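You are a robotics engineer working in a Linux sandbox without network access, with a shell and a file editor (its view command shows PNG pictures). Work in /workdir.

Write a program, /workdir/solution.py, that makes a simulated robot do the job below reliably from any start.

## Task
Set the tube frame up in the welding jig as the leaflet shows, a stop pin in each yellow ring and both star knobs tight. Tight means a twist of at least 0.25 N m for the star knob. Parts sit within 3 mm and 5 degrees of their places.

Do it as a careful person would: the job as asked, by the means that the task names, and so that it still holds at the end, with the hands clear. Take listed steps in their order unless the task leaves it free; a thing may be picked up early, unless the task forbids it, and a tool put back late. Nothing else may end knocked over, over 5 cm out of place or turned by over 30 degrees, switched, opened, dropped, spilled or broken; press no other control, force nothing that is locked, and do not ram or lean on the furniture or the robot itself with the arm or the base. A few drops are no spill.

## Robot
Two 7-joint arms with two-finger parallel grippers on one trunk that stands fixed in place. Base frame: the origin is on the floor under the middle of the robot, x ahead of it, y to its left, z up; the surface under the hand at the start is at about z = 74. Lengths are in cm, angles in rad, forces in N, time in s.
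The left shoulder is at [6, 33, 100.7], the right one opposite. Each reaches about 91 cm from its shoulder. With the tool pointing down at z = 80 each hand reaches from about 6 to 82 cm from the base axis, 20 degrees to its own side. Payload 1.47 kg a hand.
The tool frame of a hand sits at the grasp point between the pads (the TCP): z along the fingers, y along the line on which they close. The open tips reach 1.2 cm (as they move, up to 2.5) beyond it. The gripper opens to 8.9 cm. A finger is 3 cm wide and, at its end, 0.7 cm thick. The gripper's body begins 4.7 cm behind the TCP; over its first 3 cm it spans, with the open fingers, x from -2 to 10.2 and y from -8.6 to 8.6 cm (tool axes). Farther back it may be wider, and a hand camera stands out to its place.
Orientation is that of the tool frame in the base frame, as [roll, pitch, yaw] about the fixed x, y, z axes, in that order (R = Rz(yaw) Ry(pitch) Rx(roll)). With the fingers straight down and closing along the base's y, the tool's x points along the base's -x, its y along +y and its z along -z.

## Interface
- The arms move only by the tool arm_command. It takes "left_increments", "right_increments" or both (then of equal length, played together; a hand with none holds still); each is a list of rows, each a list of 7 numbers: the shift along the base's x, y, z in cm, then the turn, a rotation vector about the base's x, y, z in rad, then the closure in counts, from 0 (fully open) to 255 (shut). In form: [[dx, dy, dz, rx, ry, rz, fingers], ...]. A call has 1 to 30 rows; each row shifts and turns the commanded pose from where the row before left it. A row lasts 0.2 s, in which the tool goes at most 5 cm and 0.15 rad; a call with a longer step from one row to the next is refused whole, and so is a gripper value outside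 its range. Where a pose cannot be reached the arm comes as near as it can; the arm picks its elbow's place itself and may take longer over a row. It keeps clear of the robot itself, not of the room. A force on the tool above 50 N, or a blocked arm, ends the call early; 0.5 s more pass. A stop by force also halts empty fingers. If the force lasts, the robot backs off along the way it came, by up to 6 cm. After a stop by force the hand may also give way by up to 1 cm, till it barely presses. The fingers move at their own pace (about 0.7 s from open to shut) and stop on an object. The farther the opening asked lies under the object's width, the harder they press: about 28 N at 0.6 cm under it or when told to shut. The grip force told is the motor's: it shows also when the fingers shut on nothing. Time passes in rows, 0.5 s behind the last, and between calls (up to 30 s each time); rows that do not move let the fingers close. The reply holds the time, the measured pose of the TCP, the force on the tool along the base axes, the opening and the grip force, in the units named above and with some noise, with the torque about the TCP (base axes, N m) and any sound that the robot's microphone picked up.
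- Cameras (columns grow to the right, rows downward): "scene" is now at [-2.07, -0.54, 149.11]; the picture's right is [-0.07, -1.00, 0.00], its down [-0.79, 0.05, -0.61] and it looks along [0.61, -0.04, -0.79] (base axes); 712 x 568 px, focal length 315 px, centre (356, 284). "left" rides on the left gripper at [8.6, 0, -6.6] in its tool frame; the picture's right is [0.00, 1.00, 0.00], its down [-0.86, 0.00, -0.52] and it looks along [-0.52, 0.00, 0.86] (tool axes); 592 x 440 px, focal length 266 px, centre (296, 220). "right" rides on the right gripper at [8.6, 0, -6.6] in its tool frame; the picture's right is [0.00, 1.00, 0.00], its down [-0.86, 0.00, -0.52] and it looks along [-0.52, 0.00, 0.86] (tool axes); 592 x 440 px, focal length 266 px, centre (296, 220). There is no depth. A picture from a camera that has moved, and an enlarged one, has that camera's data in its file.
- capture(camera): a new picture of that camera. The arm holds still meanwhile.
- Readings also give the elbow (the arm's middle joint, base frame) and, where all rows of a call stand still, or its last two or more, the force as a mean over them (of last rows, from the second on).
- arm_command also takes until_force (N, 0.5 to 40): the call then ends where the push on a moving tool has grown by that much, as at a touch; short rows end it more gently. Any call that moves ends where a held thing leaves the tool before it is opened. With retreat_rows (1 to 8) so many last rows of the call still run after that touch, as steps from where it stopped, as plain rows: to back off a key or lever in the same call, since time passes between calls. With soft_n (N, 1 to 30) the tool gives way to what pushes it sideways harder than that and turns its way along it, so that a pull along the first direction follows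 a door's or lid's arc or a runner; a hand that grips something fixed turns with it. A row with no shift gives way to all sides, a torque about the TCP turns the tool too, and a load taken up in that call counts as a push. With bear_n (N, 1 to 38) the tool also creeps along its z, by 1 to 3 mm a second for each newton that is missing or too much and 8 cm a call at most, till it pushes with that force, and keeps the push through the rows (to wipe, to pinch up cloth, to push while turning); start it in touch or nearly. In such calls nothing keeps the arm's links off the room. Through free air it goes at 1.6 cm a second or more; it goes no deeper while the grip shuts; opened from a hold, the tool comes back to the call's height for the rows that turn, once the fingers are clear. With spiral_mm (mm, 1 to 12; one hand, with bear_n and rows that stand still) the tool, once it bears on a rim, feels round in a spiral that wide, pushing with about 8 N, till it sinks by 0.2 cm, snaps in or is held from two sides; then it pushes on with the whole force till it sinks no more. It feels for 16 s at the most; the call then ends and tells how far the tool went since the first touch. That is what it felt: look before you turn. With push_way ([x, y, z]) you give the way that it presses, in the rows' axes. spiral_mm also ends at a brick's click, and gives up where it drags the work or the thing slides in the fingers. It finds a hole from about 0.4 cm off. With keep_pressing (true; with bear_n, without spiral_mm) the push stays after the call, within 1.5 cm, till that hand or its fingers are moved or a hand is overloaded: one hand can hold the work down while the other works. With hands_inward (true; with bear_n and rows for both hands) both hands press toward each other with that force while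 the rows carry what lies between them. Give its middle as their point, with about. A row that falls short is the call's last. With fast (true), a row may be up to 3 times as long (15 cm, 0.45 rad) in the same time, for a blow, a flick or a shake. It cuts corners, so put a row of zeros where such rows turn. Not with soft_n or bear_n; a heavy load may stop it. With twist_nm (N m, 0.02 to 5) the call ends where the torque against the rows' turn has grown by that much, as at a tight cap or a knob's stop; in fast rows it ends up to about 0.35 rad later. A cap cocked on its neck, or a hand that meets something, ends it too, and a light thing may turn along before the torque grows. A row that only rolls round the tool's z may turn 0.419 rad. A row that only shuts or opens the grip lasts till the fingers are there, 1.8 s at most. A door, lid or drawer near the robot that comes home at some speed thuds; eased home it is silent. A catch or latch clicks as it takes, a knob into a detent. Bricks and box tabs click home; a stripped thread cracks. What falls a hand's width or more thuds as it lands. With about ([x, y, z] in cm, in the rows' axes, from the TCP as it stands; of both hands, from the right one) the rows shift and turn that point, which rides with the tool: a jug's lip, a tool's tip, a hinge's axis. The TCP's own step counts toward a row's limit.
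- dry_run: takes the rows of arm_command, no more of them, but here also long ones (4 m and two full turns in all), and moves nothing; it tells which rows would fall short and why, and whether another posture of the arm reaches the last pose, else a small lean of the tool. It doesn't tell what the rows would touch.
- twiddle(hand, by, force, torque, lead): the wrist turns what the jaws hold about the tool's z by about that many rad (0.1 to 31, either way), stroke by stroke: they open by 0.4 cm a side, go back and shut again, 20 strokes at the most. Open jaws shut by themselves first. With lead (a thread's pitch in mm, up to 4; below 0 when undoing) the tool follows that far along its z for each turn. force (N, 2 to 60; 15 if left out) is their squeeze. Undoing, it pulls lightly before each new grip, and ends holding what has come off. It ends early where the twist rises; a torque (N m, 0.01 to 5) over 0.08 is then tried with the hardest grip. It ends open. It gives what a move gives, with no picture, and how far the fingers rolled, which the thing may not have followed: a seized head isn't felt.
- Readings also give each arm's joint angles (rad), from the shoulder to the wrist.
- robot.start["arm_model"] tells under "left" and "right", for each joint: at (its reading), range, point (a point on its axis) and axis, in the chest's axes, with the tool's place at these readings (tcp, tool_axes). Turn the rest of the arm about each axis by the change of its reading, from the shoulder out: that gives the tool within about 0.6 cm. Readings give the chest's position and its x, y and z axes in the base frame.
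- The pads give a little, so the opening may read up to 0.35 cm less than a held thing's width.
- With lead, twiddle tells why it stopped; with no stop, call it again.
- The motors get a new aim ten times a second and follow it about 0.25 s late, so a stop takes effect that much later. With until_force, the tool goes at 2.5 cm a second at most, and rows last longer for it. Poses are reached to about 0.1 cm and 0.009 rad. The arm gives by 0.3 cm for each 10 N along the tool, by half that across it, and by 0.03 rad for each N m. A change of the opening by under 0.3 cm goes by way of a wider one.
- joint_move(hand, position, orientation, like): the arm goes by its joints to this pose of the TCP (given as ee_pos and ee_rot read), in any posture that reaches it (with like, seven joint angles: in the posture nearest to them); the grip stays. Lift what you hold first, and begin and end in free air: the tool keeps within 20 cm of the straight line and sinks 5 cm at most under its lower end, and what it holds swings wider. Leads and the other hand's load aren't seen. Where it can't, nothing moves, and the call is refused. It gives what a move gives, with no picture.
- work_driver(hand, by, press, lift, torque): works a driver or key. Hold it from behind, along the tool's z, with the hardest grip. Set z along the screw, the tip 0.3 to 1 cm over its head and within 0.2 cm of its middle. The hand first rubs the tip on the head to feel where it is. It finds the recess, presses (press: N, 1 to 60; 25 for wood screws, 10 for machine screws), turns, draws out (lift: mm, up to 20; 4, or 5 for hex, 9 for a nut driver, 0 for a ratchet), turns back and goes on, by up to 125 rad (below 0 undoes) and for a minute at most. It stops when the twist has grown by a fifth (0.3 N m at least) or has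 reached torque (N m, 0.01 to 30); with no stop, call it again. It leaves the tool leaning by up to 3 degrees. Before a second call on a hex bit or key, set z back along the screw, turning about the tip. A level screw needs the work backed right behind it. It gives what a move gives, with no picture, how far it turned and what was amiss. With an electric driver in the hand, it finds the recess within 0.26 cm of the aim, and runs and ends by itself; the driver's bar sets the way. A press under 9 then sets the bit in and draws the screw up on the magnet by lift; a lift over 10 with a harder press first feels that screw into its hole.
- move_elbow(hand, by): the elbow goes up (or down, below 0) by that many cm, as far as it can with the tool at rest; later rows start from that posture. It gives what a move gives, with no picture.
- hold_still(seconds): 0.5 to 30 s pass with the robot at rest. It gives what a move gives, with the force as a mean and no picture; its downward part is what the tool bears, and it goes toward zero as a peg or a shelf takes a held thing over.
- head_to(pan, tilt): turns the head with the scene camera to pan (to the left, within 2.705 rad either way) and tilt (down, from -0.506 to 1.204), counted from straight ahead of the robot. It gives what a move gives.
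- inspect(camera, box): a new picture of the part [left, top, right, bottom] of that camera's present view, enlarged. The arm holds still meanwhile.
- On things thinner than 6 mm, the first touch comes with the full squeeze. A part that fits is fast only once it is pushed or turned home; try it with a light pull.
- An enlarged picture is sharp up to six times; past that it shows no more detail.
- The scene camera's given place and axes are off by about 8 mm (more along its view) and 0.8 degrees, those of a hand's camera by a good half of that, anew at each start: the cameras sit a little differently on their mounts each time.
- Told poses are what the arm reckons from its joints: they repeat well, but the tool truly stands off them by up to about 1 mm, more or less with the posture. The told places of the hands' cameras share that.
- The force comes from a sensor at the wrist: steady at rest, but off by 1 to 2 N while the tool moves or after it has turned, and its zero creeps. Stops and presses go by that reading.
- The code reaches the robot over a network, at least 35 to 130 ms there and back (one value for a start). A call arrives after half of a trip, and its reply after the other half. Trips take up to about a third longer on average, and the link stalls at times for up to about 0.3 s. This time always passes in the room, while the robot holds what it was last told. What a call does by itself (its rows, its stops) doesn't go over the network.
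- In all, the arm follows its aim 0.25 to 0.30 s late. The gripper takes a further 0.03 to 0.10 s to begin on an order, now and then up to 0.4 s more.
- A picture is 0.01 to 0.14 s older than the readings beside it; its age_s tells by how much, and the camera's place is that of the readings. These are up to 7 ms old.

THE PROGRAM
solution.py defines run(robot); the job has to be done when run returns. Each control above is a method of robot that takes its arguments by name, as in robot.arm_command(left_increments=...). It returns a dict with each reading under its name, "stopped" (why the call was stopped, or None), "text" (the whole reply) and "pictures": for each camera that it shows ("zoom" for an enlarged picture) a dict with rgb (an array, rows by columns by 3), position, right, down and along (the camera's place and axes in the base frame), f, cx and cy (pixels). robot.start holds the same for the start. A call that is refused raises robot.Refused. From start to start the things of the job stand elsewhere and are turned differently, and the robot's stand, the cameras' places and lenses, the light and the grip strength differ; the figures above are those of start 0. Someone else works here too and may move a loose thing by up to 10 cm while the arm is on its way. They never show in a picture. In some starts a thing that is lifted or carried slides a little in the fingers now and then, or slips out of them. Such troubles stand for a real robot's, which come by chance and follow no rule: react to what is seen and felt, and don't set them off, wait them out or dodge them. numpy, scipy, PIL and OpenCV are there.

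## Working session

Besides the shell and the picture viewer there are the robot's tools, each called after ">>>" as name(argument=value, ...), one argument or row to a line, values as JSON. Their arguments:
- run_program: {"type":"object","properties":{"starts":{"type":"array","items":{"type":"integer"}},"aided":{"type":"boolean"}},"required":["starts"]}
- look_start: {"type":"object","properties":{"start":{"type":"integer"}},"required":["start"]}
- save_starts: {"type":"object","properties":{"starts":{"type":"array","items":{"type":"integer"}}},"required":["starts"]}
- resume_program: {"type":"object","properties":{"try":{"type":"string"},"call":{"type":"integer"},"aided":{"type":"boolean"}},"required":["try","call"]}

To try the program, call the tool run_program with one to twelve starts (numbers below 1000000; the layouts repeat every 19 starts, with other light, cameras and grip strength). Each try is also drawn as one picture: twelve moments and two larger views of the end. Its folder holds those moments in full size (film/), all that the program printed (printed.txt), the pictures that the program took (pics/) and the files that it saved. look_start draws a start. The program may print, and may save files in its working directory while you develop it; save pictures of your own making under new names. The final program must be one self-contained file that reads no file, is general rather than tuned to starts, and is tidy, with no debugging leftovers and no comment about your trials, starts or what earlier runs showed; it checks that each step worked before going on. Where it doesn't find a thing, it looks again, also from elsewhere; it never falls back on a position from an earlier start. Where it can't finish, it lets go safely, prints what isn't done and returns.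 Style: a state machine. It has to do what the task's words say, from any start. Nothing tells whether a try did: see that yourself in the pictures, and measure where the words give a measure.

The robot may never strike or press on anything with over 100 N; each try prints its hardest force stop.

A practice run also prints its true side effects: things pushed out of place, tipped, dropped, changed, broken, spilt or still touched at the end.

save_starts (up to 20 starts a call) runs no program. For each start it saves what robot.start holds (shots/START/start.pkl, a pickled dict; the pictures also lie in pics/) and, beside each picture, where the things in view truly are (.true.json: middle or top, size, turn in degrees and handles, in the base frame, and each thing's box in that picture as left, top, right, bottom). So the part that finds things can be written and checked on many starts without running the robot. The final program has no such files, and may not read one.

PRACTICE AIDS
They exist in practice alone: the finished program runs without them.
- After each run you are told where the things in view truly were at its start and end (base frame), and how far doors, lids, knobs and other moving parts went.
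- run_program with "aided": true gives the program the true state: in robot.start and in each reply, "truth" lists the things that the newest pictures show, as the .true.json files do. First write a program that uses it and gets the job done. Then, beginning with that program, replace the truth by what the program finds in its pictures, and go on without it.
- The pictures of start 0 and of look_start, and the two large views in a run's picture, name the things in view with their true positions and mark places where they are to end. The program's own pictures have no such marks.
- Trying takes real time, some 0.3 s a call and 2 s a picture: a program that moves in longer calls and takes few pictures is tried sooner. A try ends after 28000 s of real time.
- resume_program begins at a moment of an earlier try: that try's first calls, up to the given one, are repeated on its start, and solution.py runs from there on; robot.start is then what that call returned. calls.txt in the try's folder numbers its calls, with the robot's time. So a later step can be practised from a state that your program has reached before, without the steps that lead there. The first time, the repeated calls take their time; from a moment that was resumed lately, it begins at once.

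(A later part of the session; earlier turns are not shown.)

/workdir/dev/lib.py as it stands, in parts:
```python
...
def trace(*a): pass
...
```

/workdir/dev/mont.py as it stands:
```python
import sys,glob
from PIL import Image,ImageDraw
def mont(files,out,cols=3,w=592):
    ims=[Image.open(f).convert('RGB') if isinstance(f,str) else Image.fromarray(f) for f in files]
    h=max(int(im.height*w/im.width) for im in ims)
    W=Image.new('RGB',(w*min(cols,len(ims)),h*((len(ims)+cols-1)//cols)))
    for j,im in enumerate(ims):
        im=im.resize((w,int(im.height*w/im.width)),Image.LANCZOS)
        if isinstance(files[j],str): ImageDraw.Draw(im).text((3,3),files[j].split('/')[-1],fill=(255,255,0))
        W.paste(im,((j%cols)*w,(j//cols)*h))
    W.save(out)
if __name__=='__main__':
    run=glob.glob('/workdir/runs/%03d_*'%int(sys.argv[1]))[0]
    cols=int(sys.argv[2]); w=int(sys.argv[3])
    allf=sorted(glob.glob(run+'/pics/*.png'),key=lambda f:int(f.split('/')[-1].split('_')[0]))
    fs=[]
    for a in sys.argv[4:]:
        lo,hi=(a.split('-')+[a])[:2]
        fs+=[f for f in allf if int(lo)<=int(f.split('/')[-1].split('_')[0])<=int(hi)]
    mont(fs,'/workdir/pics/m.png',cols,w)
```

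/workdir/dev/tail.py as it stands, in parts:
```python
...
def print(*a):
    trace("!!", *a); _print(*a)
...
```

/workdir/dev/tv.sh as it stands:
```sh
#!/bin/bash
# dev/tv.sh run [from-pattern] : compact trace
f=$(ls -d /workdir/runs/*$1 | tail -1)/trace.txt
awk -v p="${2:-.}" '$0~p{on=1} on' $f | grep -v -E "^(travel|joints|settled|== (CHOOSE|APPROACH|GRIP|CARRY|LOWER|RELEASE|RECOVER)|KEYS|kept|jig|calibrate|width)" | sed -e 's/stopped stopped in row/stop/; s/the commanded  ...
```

>>> run_program(
  starts=[0,1,2,3,4,5,6,7,8,9,10,12],
)

```text
start 0: the program ran to its end; ended at 1264 s after 527 calls; force stops 0; side effects: none; picture: runs/015_start0/film.png
truly, at the start (base frame, cm): stop pin middle [42.5, 5.5, 76.0], turned 10.0 degrees; stop pin middle [37.1, 14.6, 76.0], turned -99.0 degrees; stop pin middle [70.5, 38.0, 76.0], turned -51.0 degrees; stop pin middle [37.8, 24.3, 76.0], turned -113.0 degrees; stop pin middle [59.5, 17.4, 76.0], turned 120.0 degrees; stop pin middle [88.6, 20.1, 76.0], turned 47.0 degrees; stop pin middle [36.9, 1.4, 76.0], turned -2.0 degrees; stop pin middle [51.4, 16.6, 75.2], turned -180.0 degrees; stop pin middle [81.4, 25.4, 76.0], turned -40.0 degrees; stop pin middle [76.1, 2.1, 76.0], turned 140.0 degrees; long mitred tube middle [54.8, -30.9, 75.2], turned 4.0 degrees; short mitred tube middle [56.9, -43.5, 75.2], turned 16.0 degrees; clamp bar middle [57.5, 32.5, 74.6], turned -90.0 degrees; long mitred tube middle [64.6, -36.4, 75.2], turned 0.0 degrees; short mitred tube middle [51.6, -56.7, 75.2], turned -130.0 degrees; clamp bar middle [44.7, 44.3, 74.6], turned -157.0 degrees
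truly, at the end (base frame, cm): stop pin middle [51.5, -18.0, 77.0], turned -146.0 degrees; stop pin middle [66.5, 12.1, 77.0], turned -52.0 degrees; stop pin middle [51.5, 7.0, 77.0], turned -124.0 degrees; stop pin middle [61.5, -3.0, 77.0], turned 152.0 degrees; stop pin middle [56.5, -23.0, 77.0], turned 35.0 degrees; stop pin middle [56.5, 12.0, 77.0], turned -4.0 degrees; stop pin middle [66.5, -23.0, 77.0], turned -176.0 degrees; stop pin middle [61.5, -8.0, 77.0], turned 97.0 degrees; long mitred tube middle [54.0, -5.6, 78.4], turned -90.0 degrees; short mitred tube middle [61.4, -20.5, 78.4], turned 0.0 degrees; clamp bar middle [61.5, -13.0, 80.3], turned -90.0 degrees; long mitred tube middle [69.0, -5.4, 78.4], turned 90.0 degrees; short mitred tube middle [61.5, 9.5, 78.4], turned -180.0 degrees; clamp bar middle [61.5, 2.0, 80.3], turned -90.0 degrees; square-cut tube middle [61.5, -5.5, 78.4], turned -180.0 degrees; star knob middle [61.5, -13.0, 82.1], turned 32.0 degrees
real 1666 clock 1262.7 moves 24

start 1: the program ran to its end; ended at 1525 s after 637 calls; force stops 0; side effects: none; picture: runs/015_start1/film.png
truly, at the start (base frame, cm): stop pin middle [66.6, 46.6, 76.0], turned 142.0 degrees; stop pin middle [65.2, 38.2, 76.0], turned 105.0 degrees; stop pin middle [72.5, 16.0, 76.0], turned -72.0 degrees; stop pin middle [41.7, 9.4, 76.1], turned -139.0 degrees; stop pin middle [35.7, 3.4, 76.0], turned 12.0 degrees; stop pin middle [47.1, 3.3, 76.0], turned -41.0 degrees; stop pin middle [88.8, 24.3, 76.0], turned 35.0 degrees; stop pin middle [77.4, 15.5, 76.0], turned -120.0 degrees; stop pin middle [72.2, 36.2, 76.0], turned -81.0 degrees; stop pin middle [42.7, 18.0, 76.0], turned 134.0 degrees; long mitred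 tube middle [66.1, -30.2, 75.2], turned 0.0 degrees; short mitred tube middle [64.5, -43.0, 75.2], turned 171.0 degrees; clamp bar middle [56.1, 32.2, 74.6], turned -95.0 degrees; long mitred tube middle [63.0, -36.8, 75.2], turned -1.0 degrees; short mitred tube middle [47.3, -52.5, 75.2], turned 74.0 degrees; clamp bar middle [49.4, 44.3, 74.6], turned -101.0 degrees
truly, at the end (base frame, cm): stop pin middle [71.5, -18.0, 77.0], turned 25.0 degrees; stop pin middle [56.5, 12.0, 77.0], turned 71.0 degrees; stop pin middle [51.5, 7.0, 77.0], turned -15.0 degrees; stop pin middle [66.5, -23.0, 77.0], turned 172.0 degrees; stop pin middle [66.5, 12.0, 77.0], turned 128.0 degrees; stop pin middle [51.5, -18.0, 77.0], turned -84.0 degrees; stop pin middle [56.5, -23.0, 77.0], turned 10.0 degrees; stop pin middle [71.5, 7.0, 77.0], turned -119.0 degrees; stop pin middle [61.5, -3.0, 77.0], turned -152.0 degrees; stop pin middle [61.5, -8.0, 77.0], turned 149.0 degrees; long mitred tube middle [69.0, -5.5, 78.4], turned 90.0 degrees; short mitred tube middle [61.5, 9.6, 78.4], turned 180.0 degrees; clamp bar middle [61.5, -13.0, 80.3], turned -90.0 degrees; long mitred tube middle [54.0, -5.5, 78.4], turned -90.0 degrees; short mitred tube middle [61.5, -20.4, 78.4], turned 0.0 degrees; clamp bar middle [61.5, 2.0, 80.3], turned -90.0 degrees
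approach: the stop pin is not where it was seen
carry: the right arm was stopped: stopped in row 13 (right hand): the held thing left the tool; the commanded pose is now the measured one
carry: the right arm was stopped: stopped in row 8 (right hand): the held thing left the tool; the commanded pose is now the measured one
release: the left arm fell short
grip: the left arm was stopped: stopped in row 8 (left hand): the held thing left the tool; the commanded pose is now the measured one
real 1996 clock 1524.1 moves 29

start 2: the program ran to its end; ended at 1279 s after 462 calls; force stops 0; side effects: none; picture: runs/015_start2/film.png
truly, at the start (base frame, cm): stop pin middle [40.6, 0.5, 76.0], turned 24.0 degrees; stop pin middle [36.7, 21.3, 76.0], turned -64.0 degrees; stop pin middle [44.3, 30.4, 76.0], turned -41.0 degrees; stop pin middle [67.5, 11.9, 76.0], turned 93.0 degrees; stop pin middle [67.6, 43.3, 76.0], turned -91.0 degrees; stop pin middle [43.7, -23.4, 76.0], turned -60.0 degrees; stop pin middle [75.4, 35.4, 76.0], turned -105.0 degrees; stop pin middle [75.4, -1.8, 76.0], turned -152.0 degrees; stop pin middle [29.3, 9.6, 76.0], turned -161.0 degrees; stop pin middle [76.3, 12.0, 76.0], turned -143.0 degrees; long mitred tube middle [62.2, -35.7, 75.2], turned -3.0 degrees; short mitred tube middle [60.5, -48.2, 75.2], turned -3.0 degrees; clamp bar middle [58.5, 27.2, 74.6], turned -88.0 degrees; long mitred tube middle [61.0, -42.0, 75.2], turned 2.0 degrees; short mitred tube middle [48.4, -59.2, 75.2], turned 137.0 degrees; clamp bar middle [57.5, 33.3, 74.6], turned -90.0 degrees
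truly, at the end (base frame, cm): stop pin middle [56.5, -28.0, 77.0], turned -20.0 degrees; stop pin middle [51.5, -23.0, 77.0], turned -109.0 degrees; stop pin middle [51.5, 2.0, 77.0], turned -78.0 degrees; stop pin middle [66.5, 7.0, 77.0], turned 161.0 degrees; stop pin middle [56.5, 7.1, 77.0], turned -127.0 degrees; stop pin middle [71.5, -23.0, 77.0], turned -57.0 degrees; stop pin middle [61.5, -13.0, 77.0], turned -124.0 degrees; stop pin middle [61.5, -8.0, 77.0], turned -88.0 degrees; stop pin middle [66.5, -28.0, 77.0], turned 142.0 degrees; stop pin middle [71.5, 2.0, 77.0], turned 169.0 degrees; long mitred tube middle [53.9, -10.6, 78.4], turned -90.0 degrees; short mitred tube middle [61.5, -25.4, 78.4], turned 0.0 degrees; clamp bar middle [61.6, -3.0, 80.3], turned -90.0 degrees; long mitred tube middle [69.0, -10.5, 78.4], turned 90.0 degrees; short mitred tube middle [61.5, 4.6, 78.4], turned 180.0 degrees; clamp bar middle [61.6, -18.0, 80.3], turned -90.0 degrees
real 1651 clock 1276.7 moves 21

start 3: the program ran to its end; ended at 1522 s after 563 calls; force stops 0; side effects: none; picture: runs/015_start3/film.png
truly, at the start (base frame, cm): stop pin middle [51.1, 10.8, 76.0], turned 93.0 degrees; stop pin middle [36.1, -11.1, 76.0], turned 105.0 degrees; stop pin middle [62.9, 11.4, 76.0], turned -119.0 degrees; stop pin middle [74.7, 22.3, 75.1], turned 89.0 degrees; stop pin middle [80.3, 12.4, 76.0], turned -110.0 degrees; stop pin middle [44.2, 15.8, 76.0], turned 67.0 degrees; stop pin middle [34.8, -2.0, 76.0], turned -145.0 degrees; stop pin middle [75.8, -9.4, 76.0], turned -22.0 degrees; stop pin middle [39.4, 34.5, 76.0], turned -157.0 degrees; stop pin middle [39.7, 0.4, 76.0], turned -12.0 degrees; long mitred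 tube middle [62.7, -34.5, 75.2], turned -3.0 degrees; short mitred tube middle [47.6, -59.0, 75.2], turned 24.0 degrees; clamp bar middle [59.4, 29.2, 74.6], turned -84.0 degrees; long mitred tube middle [63.2, -40.6, 75.2], turned -2.0 degrees; short mitred tube middle [71.5, -59.8, 75.2], turned 135.0 degrees; clamp bar middle [60.6, 41.2, 74.6], turned 135.0 degrees
truly, at the end (base frame, cm): stop pin middle [61.5, -8.0, 77.0], turned 65.0 degrees; stop pin middle [51.5, 2.0, 77.0], turned 125.0 degrees; stop pin middle [71.5, 2.0, 77.0], turned 177.0 degrees; stop pin middle [56.5, 7.0, 77.0], turned 32.0 degrees; stop pin middle [61.5, -13.0, 77.0], turned -145.0 degrees; stop pin middle [56.5, -28.0, 77.0], turned 167.0 degrees; stop pin middle [51.5, -23.0, 77.0], turned 115.0 degrees; stop pin middle [66.5, 7.0, 77.0], turned 174.0 degrees; stop pin middle [66.5, -28.0, 77.0], turned -57.0 degrees; long mitred tube middle [54.0, -10.5, 78.4], turned -90.0 degrees; short mitred tube middle [61.6, -25.5, 78.4], turned 0.0 degrees; clamp bar middle [61.5, -18.1, 80.3], turned -90.0 degrees; long mitred tube middle [69.0, -10.5, 78.4], turned 90.0 degrees; short mitred tube middle [61.4, 4.4, 78.4], turned 180.0 degrees; clamp bar middle [61.6, -3.0, 80.3], turned 90.0 degrees; square-cut tube middle [61.5, -10.4, 78.4], turned 180.0 degrees
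approach: the stop pin is not where it was seen
real 1974 clock 1519.0 moves 26

start 4: the program ran to its end; ended at 667 s after 339 calls; force stops 0; side effects: none; picture: runs/015_start4/film.png
truly, at the start (base frame, cm): stop pin middle [73.7, 17.7, 75.2], turned -8.0 degrees; stop pin middle [43.9, 25.4, 76.0], turned 172.0 degrees; stop pin middle [50.1, 48.6, 76.0], turned 66.0 degrees; stop pin middle [48.6, 39.1, 76.0], turned 108.0 degrees; stop pin middle [57.3, 16.8, 75.2], turned 0.0 degrees; stop pin middle [77.8, 25.1, 76.0], turned 153.0 degrees; stop pin middle [69.3, 35.7, 76.0], turned 144.0 degrees; stop pin middle [34.0, 9.6, 76.0], turned -176.0 degrees; stop pin middle [62.6, 15.9, 76.0], turned -28.0 degrees; stop pin middle [77.8, 15.1, 76.0], turned -142.0 degrees; long mitred tube middle [59.2, -29.0, 75.2], turned -7.0 degrees; short mitred tube middle [43.0, -2.5, 75.2], turned -104.0 degrees; clamp bar middle [42.6, 32.9, 74.6], turned -85.0 degrees; long mitred tube middle [58.6, -35.8, 75.2], turned 1.0 degrees; short mitred tube middle [60.7, -51.5, 75.2], turned 109.0 degrees; clamp bar middle [69.3, 40.6, 74.6], turned 87.0 degrees
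truly, at the end (base frame, cm): stop pin middle [37.6, 2.5, 76.0], turned 24.0 degrees; stop pin middle [51.5, 7.0, 77.0], turned 166.0 degrees; stop pin middle [66.5, 12.0, 77.0], turned 42.0 degrees; stop pin middle [61.5, -3.0, 77.0], turned 17.0 degrees; stop pin middle [56.5, -23.0, 77.0], turned -115.0 degrees; stop pin middle [61.5, -8.0, 77.0], turned 91.0 degrees; stop pin middle [56.5, 12.0, 77.0], turned 118.0 degrees; stop pin middle [71.5, -18.0, 77.0], turned 139.0 degrees; stop pin middle [51.5, -18.0, 77.0], turned 14.0 degrees; stop pin middle [71.5, 7.0, 77.0], turned -138.0 degrees; long mitred tube middle [59.2, -29.0, 75.2], turned -7.0 degrees; short mitred tube middle [43.0, -2.5, 75.2], turned -104.0 degrees; clamp bar middle [42.6, 32.9, 74.6], turned -85.0 degrees; long mitred tube middle [58.6, -35.8, 75.2], turned 1.0 degrees; short mitred tube middle [60.7, -51.5, 75.2], turned 109.0 degrees; clamp bar middle [69.3, 40.6, 74.6], turned 87.0 degrees
approach: the left arm fell short
survey: the left arm fell short
survey: the left arm fell short
survey: the left arm fell short
survey: the left arm fell short
survey: the left arm fell short
survey: the left arm fell short
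survey: the left arm fell short
survey: the left arm fell short
survey: the left arm fell short
survey: the left arm fell short
survey: the left arm fell short
survey: the left arm fell short
survey: the left arm fell short
survey: the left arm fell short
survey: the left arm fell short
survey: the left arm fell short
survey: the left arm fell short
survey: the left arm fell short
survey: the left arm fell short
survey: the left arm fell short
survey: the left arm fell short
survey: the left arm fell short
survey: the left arm fell short
survey: the left arm fell short
survey: the left arm fell short
survey: the left arm fell short
survey: the left arm fell short
survey: the left arm fell short
survey: the left arm fell short
survey: the left arm fell short
survey: the left arm fell short
survey: the left arm fell short
Not done: 1 x stop pin not in place
Not done: 2 x long tube not in place
Not done: 2 x short tube not in place
Not done: 1 x cross tube not in place
Not done: 2 x clamp bar not in place
Not done: 2 x star knob not in place
real 1101 clock 666.5 moves 14

start 5: the program ran to its end; ended at 1250 s after 533 calls; force stops 0; side effects: none; picture: runs/015_start5/film.png
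truly, at the start (base frame, cm): stop pin middle [80.7, 20.9, 76.0], turned -99.0 degrees; stop pin middle [54.4, 16.8, 75.2], turned 0.0 degrees; stop pin middle [69.0, 41.8, 76.0], turned 159.0 degrees; stop pin middle [40.4, 22.9, 76.0], turned -48.0 degrees; stop pin middle [89.1, 21.4, 76.0], turned -136.0 degrees; stop pin middle [50.8, 45.1, 76.0], turned -19.0 degrees; stop pin middle [41.4, 9.2, 76.0], turned 45.0 degrees; stop pin middle [45.2, 31.5, 76.0], turned 156.0 degrees; stop pin middle [38.0, 1.5, 76.0], turned 15.0 degrees; stop pin middle [68.9, 16.3, 76.0], turned 160.0 degrees; long mitred tube middle [61.2, -29.1, 75.2], turned -3.0 degrees; short mitred tube middle [36.6, -44.9, 75.2], turned 152.0 degrees; clamp bar middle [59.1, 31.8, 74.6], turned -87.0 degrees; long mitred tube middle [65.5, -36.5, 75.2], turned 0.0 degrees; short mitred tube middle [54.2, -52.2, 75.2], turned 39.0 degrees; clamp bar middle [40.3, 44.6, 74.6], turned -15.0 degrees
truly, at the end (base frame, cm): stop pin middle [66.5, -23.0, 77.0], turned -169.0 degrees; stop pin middle [51.5, 7.0, 77.0], turned 116.0 degrees; stop pin middle [61.5, -8.0, 77.0], turned -36.0 degrees; stop pin middle [56.5, -23.0, 77.0], turned -147.0 degrees; stop pin middle [61.5, -2.9, 77.0], turned -110.0 degrees; stop pin middle [56.5, 12.1, 77.0], turned 141.0 degrees; stop pin middle [51.5, -18.0, 77.0], turned -16.0 degrees; stop pin middle [66.5, 12.1, 77.0], turned -124.0 degrees; long mitred tube middle [69.0, -5.4, 78.4], turned 90.0 degrees; short mitred tube middle [61.5, 9.6, 78.4], turned 180.0 degrees; clamp bar middle [61.6, -13.0, 80.3], turned 90.0 degrees; long mitred tube middle [54.1, -5.5, 78.4], turned -90.0 degrees; short mitred tube middle [61.5, -20.4, 78.4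], turned 0.0 degrees; clamp bar middle [61.5, 2.1, 80.3], turned -90.0 degrees; square-cut tube middle [61.5, -5.5, 78.4], turned 0.0 degrees; star knob middle [61.5, 2.0, 82.1], turned -110.0 degrees
real 1644 clock 1250.0 moves 24

start 6: the program did not end by itself; ended at 85 s after 62 calls; force stops 0; side effects: none; picture: runs/015_start6/film.png
truly, at the start (base frame, cm): stop pin middle [39.5, 16.4, 76.0], turned 30.0 degrees; stop pin middle [45.0, -1.9, 76.0], turned -98.0 degrees; stop pin middle [39.0, 10.1, 76.0], turned -22.0 degrees; stop pin middle [43.5, 5.8, 76.0], turned 15.0 degrees; stop pin middle [37.8, 27.4, 76.0], turned 177.0 degrees; stop pin middle [75.7, -5.6, 76.0], turned -135.0 degrees; stop pin middle [89.5, 26.9, 76.0], turned -65.0 degrees; stop pin middle [43.3, 25.2, 76.0], turned -127.0 degrees; stop pin middle [73.3, 37.2, 76.0], turned 60.0 degrees; stop pin middle [78.1, 20.9, 76.0], turned -90.0 degrees; long mitred tube middle [70.9, -30.4, 75.2], turned 179.0 degrees; short mitred tube middle [57.0, -42.1, 75.2], turned 0.0 degrees; clamp bar middle [61.3, 31.9, 74.6], turned -86.0 degrees; long mitred tube middle [59.9, -37.3, 75.2], turned 0.0 degrees; short mitred tube middle [50.8, -48.2, 75.2], turned -9.0 degrees; clamp bar middle [58.8, 46.0, 74.6], turned 92.0 degrees
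truly, at the end (base frame, cm): stop pin middle [39.5, 16.4, 76.0], turned 30.0 degrees; stop pin middle [45.0, -1.9, 76.0], turned -98.0 degrees; stop pin middle [39.0, 10.1, 76.0], turned -22.0 degrees; stop pin middle [43.5, 5.8, 76.0], turned 15.0 degrees; stop pin middle [37.8, 27.4, 76.0], turned 177.0 degrees; stop pin middle [75.7, -5.6, 76.0], turned -135.0 degrees; stop pin middle [89.5, 26.9, 76.0], turned -65.0 degrees; stop pin middle [43.3, 25.2, 76.0], turned -127.0 degrees; stop pin middle [73.3, 37.2, 76.0], turned 60.0 degrees; stop pin middle [78.1, 20.9, 76.0], turned -90.0 degrees; long mitred tube middle [70.9, -30.4, 75.2], turned 179.0 degrees; short mitred tube middle [57.0, -42.1, 75.2], turned 0.0 degrees; clamp bar middle [61.3, 31.9, 74.6], turned -86.0 degrees; long mitred tube middle [59.9, -37.3, 75.2], turned 0.0 degrees; short mitred tube middle [50.8, -48.2, 75.2], turned -9.0 degrees; clamp bar middle [58.8, 46.0, 74.6], turned 92.0 degrees

start 7: the program ran to its end; ended at 1223 s after 488 calls; force stops 0; side effects: none; picture: runs/015_start7/film.png
truly, at the start (base frame, cm): stop pin middle [73.6, 36.9, 76.0], turned -92.0 degrees; stop pin middle [40.2, 5.3, 76.0], turned -74.0 degrees; stop pin middle [40.7, 19.3, 76.0], turned -165.0 degrees; stop pin middle [40.3, 0.9, 76.0], turned 100.0 degrees; stop pin middle [46.9, 9.6, 76.0], turned 65.0 degrees; stop pin middle [46.1, 19.6, 76.0], turned 171.0 degrees; stop pin middle [46.5, 3.9, 76.0], turned 31.0 degrees; stop pin middle [75.6, 8.7, 76.0], turned 160.0 degrees; stop pin middle [81.7, 29.1, 76.0], turned -29.0 degrees; stop pin middle [66.5, 12.0, 77.0], turned -55.0 degrees; long mitred tube middle [49.0, -22.8, 75.2], turned -5.0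 degrees; short mitred tube middle [51.1, -36.2, 75.2], turned 6.0 degrees; clamp bar middle [58.3, 36.6, 74.6], turned -92.0 degrees; long mitred tube middle [56.1, -30.3, 75.2], turned -1.0 degrees; short mitred tube middle [56.6, -43.8, 75.2], turned 2.0 degrees; clamp bar middle [52.6, 43.3, 74.6], turned -92.0 degrees
truly, at the end (base frame, cm): stop pin middle [66.5, 17.0, 77.0], turned -169.0 degrees; stop pin middle [61.5, -3.0, 77.0], turned -11.0 degrees; stop pin middle [66.5, -18.0, 77.0], turned 150.0 degrees; stop pin middle [56.5, -18.0, 77.0], turned 41.0 degrees; stop pin middle [71.5, -12.9, 77.0], turned 79.0 degrees; stop pin middle [51.5, 12.0, 77.0], turned 171.0 degrees; stop pin middle [51.5, -13.0, 77.0], turned 63.0 degrees; stop pin middle [56.5, 17.1, 77.0], turned 146.0 degrees; stop pin middle [61.5, 2.0, 77.0], turned -115.0 degrees; long mitred tube middle [54.0, -0.4, 78.4], turned -90.0 degrees; short mitred tube middle [61.6, 14.5, 78.4], turned 180.0 degrees; clamp bar middle [61.5, -8.0, 80.3], turned -90.0 degrees; long mitred tube middle [69.1, -0.4, 78.4], turned 90.0 degrees; short mitred tube middle [61.5, -15.5, 78.4], turned 0.0 degrees; clamp bar middle [61.6, 7.0, 80.3], turned -90.0 degrees; square-cut tube middle [61.4, -0.5, 78.4], turned 180.0 degrees
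real 1618 clock 1221.4 moves 22

start 8: the program ran to its end; ended at 2253 s after 1079 calls; force stops 0; side effects: none; picture: runs/015_start8/film.png
truly, at the start (base frame, cm): stop pin middle [43.2, 15.3, 75.2], turned -103.0 degrees; stop pin middle [74.6, 10.2, 76.0], turned -165.0 degrees; stop pin middle [60.4, 38.2, 76.0], turned -127.0 degrees; stop pin middle [49.9, 7.3, 75.2], turned 180.0 degrees; stop pin middle [31.9, 4.9, 76.0], turned 69.0 degrees; stop pin middle [48.2, 36.5, 76.0], turned 95.0 degrees; stop pin middle [63.3, 16.5, 76.8], turned -90.0 degrees; stop pin middle [69.8, 6.8, 75.2], turned -2.0 degrees; stop pin middle [87.5, 10.1, 76.0], turned -93.0 degrees; stop pin middle [69.3, 26.4, 76.0], turned 133.0 degrees; long mitred tube middle [47.7, -39.2, 75.2], turned 0.0 degrees; short mitred tube middle [56.1, -52.9, 75.2], turned 1.0 degrees; clamp bar middle [48.2, 22.6, 74.6], turned -86.0 degrees; long mitred tube middle [73.0, -45.9, 75.2], turned -8.0 degrees; short mitred tube middle [48.4, -65.2, 75.2], turned 94.0 degrees; clamp bar middle [55.5, 27.9, 74.6], turned -88.0 degrees
truly, at the end (base frame, cm): stop pin middle [66.5, -33.0, 77.0], turned 124.0 degrees; stop pin middle [61.5, -13.0, 77.0], turned 154.0 degrees; stop pin middle [61.5, -18.0, 77.0], turned 130.0 degrees; stop pin middle [71.5, -28.0, 77.0], turned 13.0 degrees; stop pin middle [66.5, 2.1, 77.0], turned 73.0 degrees; stop pin middle [51.5, -3.0, 77.0], turned -120.0 degrees; stop pin middle [56.5, -33.0, 77.0], turned 122.0 degrees; stop pin middle [51.5, -28.0, 77.0], turned -119.0 degrees; stop pin middle [56.5, 2.1, 77.0], turned 103.0 degrees; long mitred tube middle [69.0, -15.5, 78.4], turned 90.0 degrees; short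 mitred tube middle [61.6, -30.4, 78.4], turned 0.0 degrees; clamp bar middle [61.5, -22.9, 80.3], turned -90.0 degrees; long mitred tube middle [54.0, -15.5, 78.4], turned -90.0 degrees; short mitred tube middle [61.5, -0.4, 78.4], turned 180.0 degrees; clamp bar middle [61.5, -8.0, 80.3], turned -90.0 degrees; square-cut tube middle [61.5, -15.5, 78.4], turned -180.0 degrees
calibrate: the right arm fell short
calibrate: the right arm fell short
calibrate: the right arm fell short
calibrate: the right arm fell short
calibrate: the right arm fell short
calibrate: the right arm fell short
calibrate: the right arm fell short
calibrate: the right arm fell short
calibrate: the right arm fell short
calibrate: the right arm fell short
grip: the fingers shut to 0.0 cm, which is not the stop pin
real 2397 clock 2252.1 moves 27

start 9: the program ran to its end; ended at 746 s after 368 calls; force stops 0; side effects: none; picture: runs/015_start9/film.png
truly, at the start (base frame, cm): stop pin middle [64.3, 55.8, 76.0], turned -110.0 degrees; stop pin middle [76.0, 29.6, 76.0], turned -84.0 degrees; stop pin middle [87.3, 28.6, 76.0], turned 147.0 degrees; stop pin middle [39.2, -2.5, 76.0], turned 89.0 degrees; stop pin middle [52.0, 21.1, 76.0], turned -158.0 degrees; stop pin middle [92.8, 31.7, 76.0], turned -139.0 degrees; stop pin middle [71.6, 21.4, 76.0], turned -32.0 degrees; stop pin middle [48.7, 51.6, 76.0], turned 119.0 degrees; stop pin middle [40.0, 26.6, 76.0], turned -103.0 degrees; stop pin middle [81.5, 29.6, 76.0], turned 152.0 degrees; long mitred tube middle [64.5, -25.5, 75.2], turned 0.0 degrees; short mitred tube middle [65.8, -21.8, 75.2], turned 0.0 degrees; clamp bar middle [55.6, 39.8, 74.6], turned -80.0 degrees; long mitred tube middle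 [67.5, -35.6, 75.2], turned -4.0 degrees; short mitred tube middle [62.0, -41.6, 75.2], turned 6.0 degrees; clamp bar middle [30.7, 11.6, 74.6], turned -30.0 degrees
truly, at the end (base frame, cm): stop pin middle [61.5, 2.0, 77.0], turned 160.0 degrees; stop pin middle [61.5, -3.0, 77.0], turned -142.0 degrees; stop pin middle [51.5, -13.0, 77.0], turned 124.0 degrees; stop pin middle [56.5, -18.0, 77.0], turned 58.0 degrees; stop pin middle [71.5, -13.0, 77.0], turned 125.0 degrees; stop pin middle [66.5, 17.0, 77.0], turned -153.0 degrees; stop pin middle [56.5, 17.0, 77.0], turned 41.0 degrees; stop pin middle [51.5, 12.0, 77.0], turned 59.0 degrees; stop pin middle [66.5, -18.0, 77.0], turned -154.0 degrees; stop pin middle [71.5, 12.0, 77.0], turned 131.0 degrees; long mitred tube middle [65.8, -30.5, 75.2], turned -5.0 degrees; short mitred tube middle [66.1, -22.8, 75.2], turned 8.0 degrees; clamp bar middle [55.6, 39.8, 74.6], turned -80.0 degrees; long mitred tube middle [54.0, -0.5, 78.4], turned -90.0 degrees; short mitred tube middle [62.0, -41.6, 75.2], turned 6.0 degrees; clamp bar middle [30.7, 11.6, 74.6], turned -30.0 degrees
carry: the right arm was stopped: stopped in row 8 (right hand): the held thing left the tool; the commanded pose is now the measured one
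DEV LIMIT
Not done: 1 x long tube not in place
Not done: 2 x short tube not in place
Not done: 1 x cross tube not in place
Not done: 2 x clamp bar not in place
Not done: 2 x star knob not in place
real 1130 clock 745.5 moves 13

start 10: the program ran to its end; ended at 922 s after 417 calls; force stops 0; side effects: stop pin is still touched; picture: runs/015_start10/film.png
truly, at the start (base frame, cm): stop pin middle [51.5, 28.6, 76.8], turned -87.0 degrees; stop pin middle [38.7, 11.8, 75.2], turned -79.0 degrees; stop pin middle [39.5, 0.4, 76.0], turned 101.0 degrees; stop pin middle [45.1, 21.8, 76.0], turned 154.0 degrees; stop pin middle [76.3, 17.7, 76.0], turned 137.0 degrees; stop pin middle [42.5, -2.2, 76.0], turned 76.0 degrees; stop pin middle [36.0, 38.2, 76.0], turned 99.0 degrees; stop pin middle [36.4, 29.9, 76.0], turned -164.0 degrees; stop pin middle [88.7, 32.1, 76.0], turned -135.0 degrees; stop pin middle [73.2, 35.7, 76.0], turned -154.0 degrees; long mitred tube middle [71.3, -25.3, 75.2], turned -3.0 degrees; short mitred tube middle [54.3, -46.0, 75.2], turned 97.0 degrees; clamp bar middle [56.9, 37.7, 74.6], turned -88.0 degrees; long mitred tube middle [66.1, -33.3, 75.2], turned 0.0 degrees; short mitred tube middle [31.6, -19.7, 75.2], turned -60.0 degrees; clamp bar middle [47.2, 50.4, 74.6], turned 121.0 degrees
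truly, at the end (base frame, cm): stop pin middle [61.5, 2.0, 77.0], turned -147.0 degrees; stop pin middle [66.5, -18.0, 77.0], turned 162.0 degrees; stop pin middle [51.5, 12.0, 77.0], turned 116.0 degrees; stop pin middle [51.5, -13.0, 77.0], turned 124.0 degrees; stop pin middle [71.5, 12.0, 77.0], turned 124.0 degrees; stop pin middle [56.3, 12.3, 103.0], turned -94.0 degrees; stop pin middle [56.5, 17.0, 77.0], turned 64.0 degrees; stop pin middle [71.5, -13.0, 77.0], turned 152.0 degrees; stop pin middle [56.5, -18.0, 77.0], turned 168.0 degrees; stop pin middle [65.5, 28.4, 78.2], turned -175.0 degrees; long mitred tube middle [71.3, -25.3, 75.2], turned -3.0 degrees; short mitred tube middle [54.3, -46.0, 75.2], turned 97.0 degrees; clamp bar middle [56.9, 37.7, 74.6], turned -88.0 degrees; long mitred tube middle [66.1, -33.3, 75.2], turned 0.0 degrees; short mitred tube middle [31.6, -19.7, 75.2], turned -60.0 degrees; clamp bar middle [47.2, 50.4, 74.6], turned 121.0 degrees
carry: the left arm was stopped: stopped in row 11 (left hand): the held thing left the tool; the commanded pose is now the measured one
grip: the left arm was stopped: stopped in row 8 (left hand): the held thing left the tool; the commanded pose is now the measured one
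grip: the left arm fell short
grip: the left arm fell short
approach: the stop pin is not where it was seen
approach: the stop pin is not where it was seen
carry: the left arm fell short
recover: the left arm fell short
recover: the left arm fell short
recover: the left arm fell short
recover: the left arm fell short
recover: the left arm fell short
recover: the left arm fell short
recover: the left arm fell short
recover: the left arm fell short
recover: the left arm fell short
recover: the left arm fell short
recover: the left arm fell short
recover: the left arm fell short
recover: the left arm fell short
recover: the left arm fell short
recover: the left arm fell short
recover: the left arm fell short
recover: the left arm fell short
recover: the left arm fell short
recover: the left arm fell short
recover: the left arm fell short
recover: the left arm fell short
recover: the left arm fell short
recover: the left arm fell short
recover: the left arm fell short
recover: the left arm fell short
recover: the left arm fell short
Not done: 2 x stop pin not in place
Not done: 2 x long tube not in place
Not done: 2 x short tube not in place
Not done: 1 x cross tube not in place
Not done: 2 x clamp bar not in place
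Not done: 2 x star knob not in place
real 1405 clock 921.8 moves 19

start 12: the program ran to its end; ended at 1285 s after 540 calls; force stops 0; side effects: none; picture: runs/015_start12/film.png
truly, at the start (base frame, cm): stop pin middle [41.6, 34.7, 76.0], turned -107.0 degrees; stop pin middle [44.9, 10.0, 76.0], turned -12.0 degrees; stop pin middle [37.0, 15.4, 76.0], turned -171.0 degrees; stop pin middle [42.7, 21.8, 76.0], turned -139.0 degrees; stop pin middle [51.5, 11.2, 76.0], turned 163.0 degrees; stop pin middle [47.1, -10.9, 76.0], turned -68.0 degrees; stop pin middle [40.3, -11.6, 76.0], turned 155.0 degrees; stop pin middle [76.6, 31.9, 76.0], turned 175.0 degrees; stop pin middle [70.2, 30.7, 76.0], turned 162.0 degrees; stop pin middle [77.1, 20.8, 76.0], turned -109.0 degrees; long mitred tube middle [54.2, -36.1, 75.2], turned 0.0 degrees; short mitred tube middle [69.4, -62.9, 75.2], turned -44.0 degrees; clamp bar middle [56.3, 27.5, 74.6], turned -81.0 degrees; long mitred tube middle [62.6, -41.7, 75.2], turned 1.0 degrees; short mitred tube middle [54.0, -47.8, 75.2], turned 180.0 degrees; clamp bar middle [55.1, 37.2, 74.6], turned 90.0 degrees
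truly, at the end (base frame, cm): stop pin middle [66.5, 7.1, 77.0], turned -133.0 degrees; stop pin middle [66.5, -28.0, 77.0], turned -37.0 degrees; stop pin middle [56.5, -28.0, 77.0], turned 124.0 degrees; stop pin middle [51.5, 2.1, 77.0], turned 123.0 degrees; stop pin middle [61.5, -8.0, 77.0], turned 24.0 degrees; stop pin middle [51.5, -23.0, 77.0], turned 138.0 degrees; stop pin middle [61.5, -13.0, 77.0], turned 146.0 degrees; stop pin middle [56.5, 7.1, 77.0], turned -53.0 degrees; long mitred tube middle [69.0, -10.5, 78.4], turned 90.0 degrees; short mitred tube middle [61.6, -25.5, 78.4], turned 0.0 degrees; clamp bar middle [61.5, -3.0, 80.3], turned -90.0 degrees; long mitred tube middle [54.0, -10.4, 78.4], turned -90.0 degrees; short mitred tube middle [61.5, 4.6, 78.4], turned -180.0 degrees; clamp bar middle [61.5, -18.0, 80.3], turned 90.0 degrees; square-cut tube middle [61.5, -10.5, 78.4], turned -180.0 degrees; star knob middle [61.5, -3.0, 82.1], turned 177.0 degrees
approach: the stop pin is not where it was seen
grip: the left arm was stopped: stopped in row 7 (left hand): the held thing left the tool; the commanded pose is now the measured one
real 1679 clock 1283.6 moves 26
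```

```bash
cd /workdir; free -m; cat /sys/fs/cgroup/memory.max /sys/fs/cgroup/memory.events 2>/dev/null; tail -3 runs/015_start6/trace.txt; cat runs/015_start6/printed.txt; tail -2 runs/015_start6/calls.txt; for s in 1 4 8 10; do echo "--- $s"; grep -m3 -B7 "^short" runs/015_start$s/trace.txt | grep -v -E "^(sketch|hold|jig)" | cut -c1-180; done
```

```text
               total        used        free      shared  buff/cache   available
Mem:            3984         366        3083          13         767        3617
Swap:              0           0           0
joints [-0.40 0.26 0.58 1.64 -0.15 1.28 0.21] [17.99 -34.90 127.90]
calibrate 7 [-0.54 0.15 1.80 -0.00 0.02 0.01 0.00 -0.00 0.00 -0.00] 0.02 [61.53 -5.47 77.22] 0.06
== SURVEY 83.70
61 85.1 s inspect
62 85.2 s inspect
--- 1
settled [-0.03 0.02 0.01 0.12 0.10 0.00]
stopped stopped in row 8 (left hand): the force on the tool changed by as much as was asked; the commanded pose now lies on the row's line, as far along as the tool got [-0.30 0.20
lowered stop pin 1 stay 0.53 left 1.31 [-0.30 0.20 -0.60] [-0.04 -0.02 1.84 0.13 0.16 0.06]
spiral left -0.28 [-0.26 0.23 0.25 -0.03 -0.05 -0.05]
== RELEASE 751.70
short [-0.59 0.46 -0.83 0.01 0.02 0.01] [1.08 1.01 -0.48 1.26 -1.30 0.17 1.91]
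--- 4
stopped stopped in row 8 (left hand): the force on the tool changed by as much as was asked; the commanded pose now lies on the row's line, as far along as the tool got [0.10 0.20 
lowered stop pin 0 stay -0.20 left 0.14 [0.10 0.20 0.40] [0.00 0.00 0.14 -0.03 -0.16 -0.04]
== RELEASE 623.50
== CHOOSE 627.20
== APPROACH 627.20
move stop pin right 0.30 True [-24.00 8.00 -1.10] [0.00 -0.00 1.00] to [5.00 -17.50 0.70] [-0.00 0.00 1.00]
travel left [-1.50 32.49 23.79] top 23.79 ends 0.06 0.00
short [-0.99 -0.93 -0.71 -0.00 -0.05 0.01] [0.08 0.94 0.23 0.53 2.95 -1.64 -2.94]
!! approach: the left arm fell short
== RECOVER 631.60
== SURVEY 631.60
travel left [-1.50 32.49 23.79] top 23.79 ends 0.00 0.00
short [-1.01 -0.83 -0.77 -0.00 -0.04 0.01] [0.08 0.94 0.23 0.53 2.95 -1.64 -2.94]
!! survey: the left arm fell short
== RECOVER 632.70
== SURVEY 632.70
travel left [-1.50 32.49 23.79] top 23.79 ends 0.00 0.00
short [-1.01 -0.84 -0.77 -0.00 -0.04 0.01] [0.08 0.94 0.23 0.53 2.95 -1.64 -2.94]
--- 8
== CALIBRATE 0.00
calibrate 26 [0.00 0.11 0.87 -0.00 -0.00 0.00 -0.11 1.27 0.00 0.01] 0.13 [61.56 -15.49 77.25] 0.01
travel left [-1.55 42.49 23.75] top 23.75 ends 0.00 0.00
joints [-0.20 0.24 0.35 1.64 -0.08 1.28 0.17] [17.79 33.49 128.00]
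calibrate 35 [-0.16 0.21 -0.62 0.00 0.00 -0.00 -0.10 1.32 0.03 0.01] 0.16 [61.57 -15.44 77.28] 0.15
travel right [-1.60 -11.55 23.72] top 23.72 ends 0.00 0.00
short [-4.09 8.56 -10.69 0.10 -0.69 0.27] [0.31 0.04 -0.16 2.53 -0.66 -0.15 0.56]
--
== RECOVER 78.00
== CALIBRATE 79.20
calibrate 26 [0.01 0.08 0.83 0.00 -0.00 0.00 -0.11 1.25 0.02 0.01] 0.13 [61.56 -15.51 77.27] -0.07
travel left [-1.61 42.51 23.73] top 23.73 ends 0.00 0.00
joints [-0.20 0.24 0.36 1.63 -0.09 1.29 0.17] [17.90 33.49 128.00]
calibrate 35 [-0.16 0.24 -0.61 -0.00 0.00 -0.00 -0.10 1.32 0.01 0.01] 0.27 [61.57 -15.43 77.26] 0.08
travel right [-1.59 -11.57 23.74] top 23.74 ends 0.00 0.00
short [-4.07 8.51 -10.66 0.10 -0.70 0.27] [0.50 0.05 -0.36 2.51 -0.78 -0.16 0.67]
--
== RECOVER 157.10
== CALIBRATE 158.30
calibrate 26 [0.03 0.10 0.90 -0.00 -0.00 0.00 -0.11 1.25 -0.02 0.01] 0.21 [61.55 -15.51 77.23] -0.05
travel left [-1.59 42.51 23.77] top 23.77 ends 0.00 0.00
joints [-0.19 0.24 0.35 1.63 -0.09 1.29 0.16] [17.91 33.51 128.00]
calibrate 35 [-0.17 0.16 -0.55 0.00 0.00 -0.00 -0.11 1.33 -0.05 0.01] 0.18 [61.56 -15.43 77.20] 0.17
travel right [-1.59 -11.56 23.80] top 23.80 ends 0.00 0.00
short [-4.05 8.56 -10.77 0.10 -0.69 0.27] [0.35 0.05 -0.21 2.52 -0.73 -0.14 0.63]
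--- 10
travel left [-19.96 -0.77 5.79] top 23.77 ends 0.00 0.00
joints [0.95 0.14 -0.19 2.53 3.06 0.59 -3.06] [12.19 26.00 128.99]
examined [0.05 -0.02 0.00 0.00 0.00 0.00] 0.78 1.00
== GRIP 609.10
grip 16.94 (4.00 4.00) [0.93 0.93 -1.09] [0.61 -0.61 -0.50] [0.00 0.50 -0.87]
travel left [-19.91 -0.79 4.29] top 5.81 ends 0.00 0.00
short [0.05 0.13 0.75 -0.01 -0.00 -0.01] [0.95 0.17 -0.19 2.53 3.06 0.61 -3.06]
--
travel left [-19.97 -0.79 5.79] top 23.75 ends 0.00 0.00
joints [0.96 0.14 -0.20 2.53 3.06 0.59 -3.06] [12.21 26.00 128.99]
examined [0.04 0.00 0.00 0.00 0.00 0.00] 0.79 1.00
== GRIP 656.00
grip 16.97 (4.00 4.00) [0.93 0.93 -1.09] [0.61 -0.61 -0.50] [0.00 0.50 -0.87]
travel left [-19.93 -0.78 4.29] top 5.78 ends 0.00 0.00
short [0.03 0.17 1.51 -0.01 0.00 -0.01] [0.96 0.14 -0.20 2.53 3.06 0.58 -3.06]
--
grip 0.00 (4.00 4.00) [-0.00 -0.00 1.99] [-0.00 0.00 -1.00] [0.00 0.00 -1.00]
travel left [-19.96 -2.11 5.39] top 6.92 ends 0.00 0.00
joints [0.34 0.93 0.85 1.37 2.42 -1.16 -2.66] [28.69 20.90 115.60]
settled [0.04 -0.03 -0.01 0.02 0.14 0.04]
width 2.37 [-0.80 -0.20 0.40] [-0.06 -0.01 0.01 -0.02 -0.31 -0.08]
== CARRY 888.70
travel left [4.96 17.50 5.00] top 5.69 ends 0.00 0.55
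short [-7.52 -5.87 0.74 -0.01 -0.00 -0.14] [0.21 1.37 1.17 0.49 2.02 -1.56 -2.88]
```

```bash
cd /workdir && cat > dev/t.py <<'E'
from lib import *
st=pickle.load(open('shots/0/start.pkl','rb'))
for k,v in st['arm_model']['left'].items(): print(k,np.round(v,2).tolist())
print(np.round(st['arm_model']['right']['range'],2).tolist())
import re
for f in sorted(glob.glob('runs/01[45]*/trace.txt')):
    out=[]
    for l in open(f):
        if l.startswith('joints'):
            q=np.array(re.findall(r'-?\d+\.\d+',l)[:7],float)
            out.append('F' if abs(q[4])>1.7 else 'n' if q[5]<0 else 's' if q[5]<.3 else 'e' if abs(q[2])>.8 else '.')
        if l.startswith('short'): out.append('!')
    print(f[5:-10],''.join(out)[:110])
E
python3 dev/t.py
```

```text
at [1.65, -0.71, -0.97, 2.15, -0.57, 1.47, -2.26]
range [[-3.05, 3.05], [-2.02, 2.06], [-3.05, 3.05], [-0.05, 3.16], [-3.05, 3.05], [-1.66, 3.11], [-3.05, 3.05]]
point [[6.0, 33.0, 0.0], [6.0, 33.0, 0.0], [7.43, 52.15, 22.13], [11.58, 49.6, 24.07], [37.05, 25.61, 27.08], [37.05, 25.61, 27.08], [41.91, 19.77, 17.37]]
axis [[0.0, 0.0, -1.0], [1.0, -0.07, 0.0], [-0.05, -0.65, -0.76], [0.61, 0.58, -0.54], [-0.64, 0.76, 0.1], [0.77, 0.64, -0.0], [0.0, -0.0, 1.0]]Traceback (most recent call last):
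  File "/workdir/dev/t.py", line 3, in <module>
    for k,v in st['arm_model']['left'].items(): print(k,np.round(v,2).tolist())
                                                        ~~~~~~~~^^^^^
    return _wrapfunc(a, 'round', decimals=decimals, out=out)
    return _wrapit(obj, method, *args, **kwds)
    result = getattr(arr, method)(*args, **kwds)
numpy._core._exceptions._UFuncOutputCastingError: Cannot cast ufunc 'multiply' output from dtype('float64') to dtype('bool') with casting rule 'same_kind'
```

```bash
cd /workdir && W=130 dev/tv.sh 015_start10 | grep -E "^(move|!!|== SURVEY|rests|grip|around)" | sed -n '22,80p' | grep -v recover; W=330 dev/tv.sh 015_start9 "move long" | grep -v -E "^(hold|sketch .* around)" | head -30
```

```text
grip 1.15 (4.00 4.00) [0 0 2.74] [0 0 -1.00] [0 0 -1.00]
rests stop pin [0.04 -0.05 0.02 0 0 0] 0.73 1.48
move stop pin left 2.54 True [27.19 32.67 -1.10] [0 0 1.00] to [5.00 17.50 0.70] [0 0 1.00]
grip 2.54 (4.00 4.00) [-1.29 0 2.31] [0.60 0 -0.80] [0.58 -0.16 -0.80]
!! grip: the left arm was stopped: stopped in row 8 (left hand): the held thing left the tool; the commanded pose is now the measu
== SURVEY 399.60
move stop pin left 3.01 True [27.15 32.71 -1.10] [0 0 1.00] to [-5.00 -17.50 0.70] [0 0 1.00]
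grip 2.53 (4.00 4.00) [-1.29 0 2.31] [0.60 0 -0.80] [0.43 -0.43 -0.80]
rests stop pin [-0.01 0.03 0.07 0 0 0] 0.78 1.31
move stop pin right 13.46 False [-22.64 12.30 -2.08] [0.98 0.19 0] to [-18.00 6.00 -1.27] [0 1.00 0]
grip 12.86 (4.00 4.00) [-1.79 0.01 0.60] [0 0 -1.00] [0 0 -1.00]
move stop pin right 9.42 False [-18.00 6.00 -2.07] [0 1.00 0] to [-24.00 3.00 -1.10] [0 0 1.00]
grip 9.43 (4.00 4.00) [-2.05 0.03 1.32] [0 -0.50 -0.86] [0.84 0.22 -0.50]
move stop pin right 0.05 True [-24.00 3.00 -1.10] [0 0 1.00] to [5.00 -17.50 0.70] [0 0 1.00]
grip 0.05 (4.00 4.00) [0 0 1.99] [0 0 -1.00] [0 0 -1.00]
rests stop pin [0.03 0.01 0.03 0 0 0] 0.75 1.59
move stop pin left 17.57 False [-19.02 -1.71 -1.30] [0 0 -1.00] to [-20 6.00 -1.27] [0 1.00 0]
grip 16.94 (4.00 4.00) [0.93 0.93 -1.09] [0.61 -0.61 -0.50] [0 0.50 -0.87]
!! grip: the left arm fell short
== SURVEY 616.60
move stop pin left 17.64 False [-19.03 -1.72 -1.30] [0 0 -1.00] to [-22.00 5.00 -1.27] [0 1.00 0]
grip 16.97 (4.00 4.00) [0.93 0.93 -1.09] [0.61 -0.61 -0.50] [0 0.50 -0.87]
!! grip: the left arm fell short
== SURVEY 663.40
move stop pin left 11.61 True [17.45 8.35 -1.47] [0.67 0.02 0.75] to [5.00 17.50 0.70] [0 0 1.00]
around [17.45 8.35 -1.47]
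!! approach: the stop pin is not where it was seen
== SURVEY 711.30
move stop pin left 16.21 False [5.21 28.55 0.78] [-0.98 0.01 0.21] to [-20 5.00 -1.10] [0 0 1.00]
around [5.21 28.55 0.78] ([17.58 20.32 -2.08] [0.98 0.02 0.21] 0.37)
!! approach: the stop pin is not where it was seen
== SURVEY 759.20
move stop pin left 18.15 False [-19.03 -1.71 -1.30] [0 0 -1.00] to [-20 6.00 -1.27] [0 1.00 0]
grip 17.55 (4.00 4.00) [1.14 0.66 -1.09] [0.75 -0.43 -0.50] [0 0.50 -0.87]
move stop pin left 9.17 False [-20 6.00 -2.07] [0 1.00 0] to [-20 -2.00 -1.10] [0 0 1.00]
grip 8.93 (4.00 4.00) [1.60 0.93 1.67] [0 -0.51 -0.86] [0.84 -0.22 -0.50]
move stop pin left 0 True [-20 -2.00 -1.10] [0 0 1.00] to [5.00 17.50 0.70] [0 0 1.00]
grip 0 (4.00 4.00) [0 0 1.99] [0 0 -1.00] [0 0 -1.00]
!! carry: the left arm fell short
move long tube right 1.47 True [6.04 -35.12 -2.00] [0 0 1.00] to [-7.50 0 1.15] [0 0 1.00]
examined [-0.06 -0.01 0 0 0 -0.01] 0.80 0.72
sketch 36 examine
grip 1.17 (4.10 4.10) [0 0 1.58] [0 0 -1.00] [0 0 -1.00]
sketch 37 hold
lowered long tube 0 stay -0.08 left 0.10 [0.20 -0.10 -2.20] [0.01 0.04 0.10 -0.01 -0.04 -0.19]
rests long tube [0.02 0.03 0.07 0 0 -0.15] 0.77 1.62
sketch 38 rests
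move long tube right 10.99 True [2.99 -25.00 -2.00] [0 0 1.00] to [7.50 0 1.15] [0 0 1.00]
examined [-0.02 0 0 0 0 -0.14] 0.62 0.78
sketch 39 examine
grip 10.99 (4.10 4.10) [-9.74 0 3.20] [0.57 0 -0.82] [0 0.57 -0.82]
stop 8 (right hand): the held thing left the tool; the commanded pose is now the measured one [-0.20 -1.00 0.20] [-9.67 -10.29 3.33 -0.17 0.04 -1.06]
!! carry: the right arm was stopped: stopped in row 8 (right hand): the held thing left the tool; the commanded pose is now the measured one
== SURVEY 575.30
sketch 40 survey
found (leaflet [19.09 3.70 -3.25] 1.00 0.71) (pin rack [-1.47 29.01 -0.35] 1.00 0.71) (star knob [-23.59 37.22 -1.50] 1.00 0.78) (star knob [13.32 47.28 -1.50] 1.00 0.65) (clamp bar [-5.88 40.31 -2.65] 1.00 0.82) (clamp bar [-30.77 12.13 -2.65] 1.00 0.79) (long tube [4.31 -29.98 -2.00] 0 0.84) (short tube [0.53 -41.09 -2.00] 1.0
== SEEK 580.30
around [15.00 8.00 -3.25]
around [15.00 -12.00 -3.25]
around [0 25.00 -3.25]
around [26.00 32.00 -3.25]
around [5.00 50 -3.25]
around [-24.00 42.00 -3.25]
around [-5.00 0 -3.25]
around [-26.00 0 -3.25]
around [0 -27.00 -3.25] ([4.27 -30.01 -2.00] [-0.08 -1.00 0] 0.60)
== SEEK 663.40
around [15.00 8.00 -3.25]
around [15.00 -12.00 -3.25]
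```

```bash
cd /workdir && sed -i 's/^for k,v in st.*/print({k:v for k,v in st["arm_model"]["left"].items() if k not in("at","range","point","axis")})/' dev/t.py && python3 dev/t.py; grep -h -B12 "held thing left\|no longer in" runs/01[45]*/trace.txt | grep -E "^move" | cut -c1-30 | sort | uniq -c; grep -c "^move" runs/01[45]*/trace.txt | awk -F: '{s+=$2} END{print s}'
```

```text
{'slides': [False, False, False, False, False, False, False], 'tcp': [41.89, 19.78, 2.39], 'tool_axes': [[-1.0, -0.0014, 0.0011], [-0.0014, 1.0, 0.0003], [-0.0011, 0.0003, -1.0]]}
[[-3.05, 3.05], [-2.02, 2.06], [-3.05, 3.05], [-0.05, 3.16], [-3.05, 3.05], [-1.66, 3.11], [-3.05, 3.05]]
014_start13 ..............................................................................................................
014_start14 ................................snnn....e.................................n......
014_start16 ...................................ss.............Fe......................................
014_start17 .........................s....................................................................................
015_start0 .........................sn...............ne........................s.............
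015_start1 .............................snnn........F........FFee...s!..............ss.........s..s.............
015_start10 ..............................s........F.....F!eF!e....nn.ennee...nFF!!!!!!!!!!!!!!!!!!!!!!!!!!!
015_start12 ..................................sF.F.................snse...ss.........s......ne.....
015_start2 ....................................................ss.......ssne.....
015_start3 .......................................nee......nnn.eeee...................ss....sss......
015_start4 ...................................ne...........n!!!!!!!!!!!!!!!!!!!!!!!!!!!!!!!!!
015_start5 .............................s....nn....sne.......................................
015_start6 ..
015_start7 ................................................ss........................
015_start8 .!.!.!.!.!.!.!.!.!.!.......................s........Fe............F.............F......................s......
015_start9 ................................n...ssne...FFe..........................
      1 move clamp bar left 1.29 True 
      1 move star knob left 0.01 True 
      1 move stop pin left 0.00 True [
      1 move stop pin left 2.54 True [
356
```

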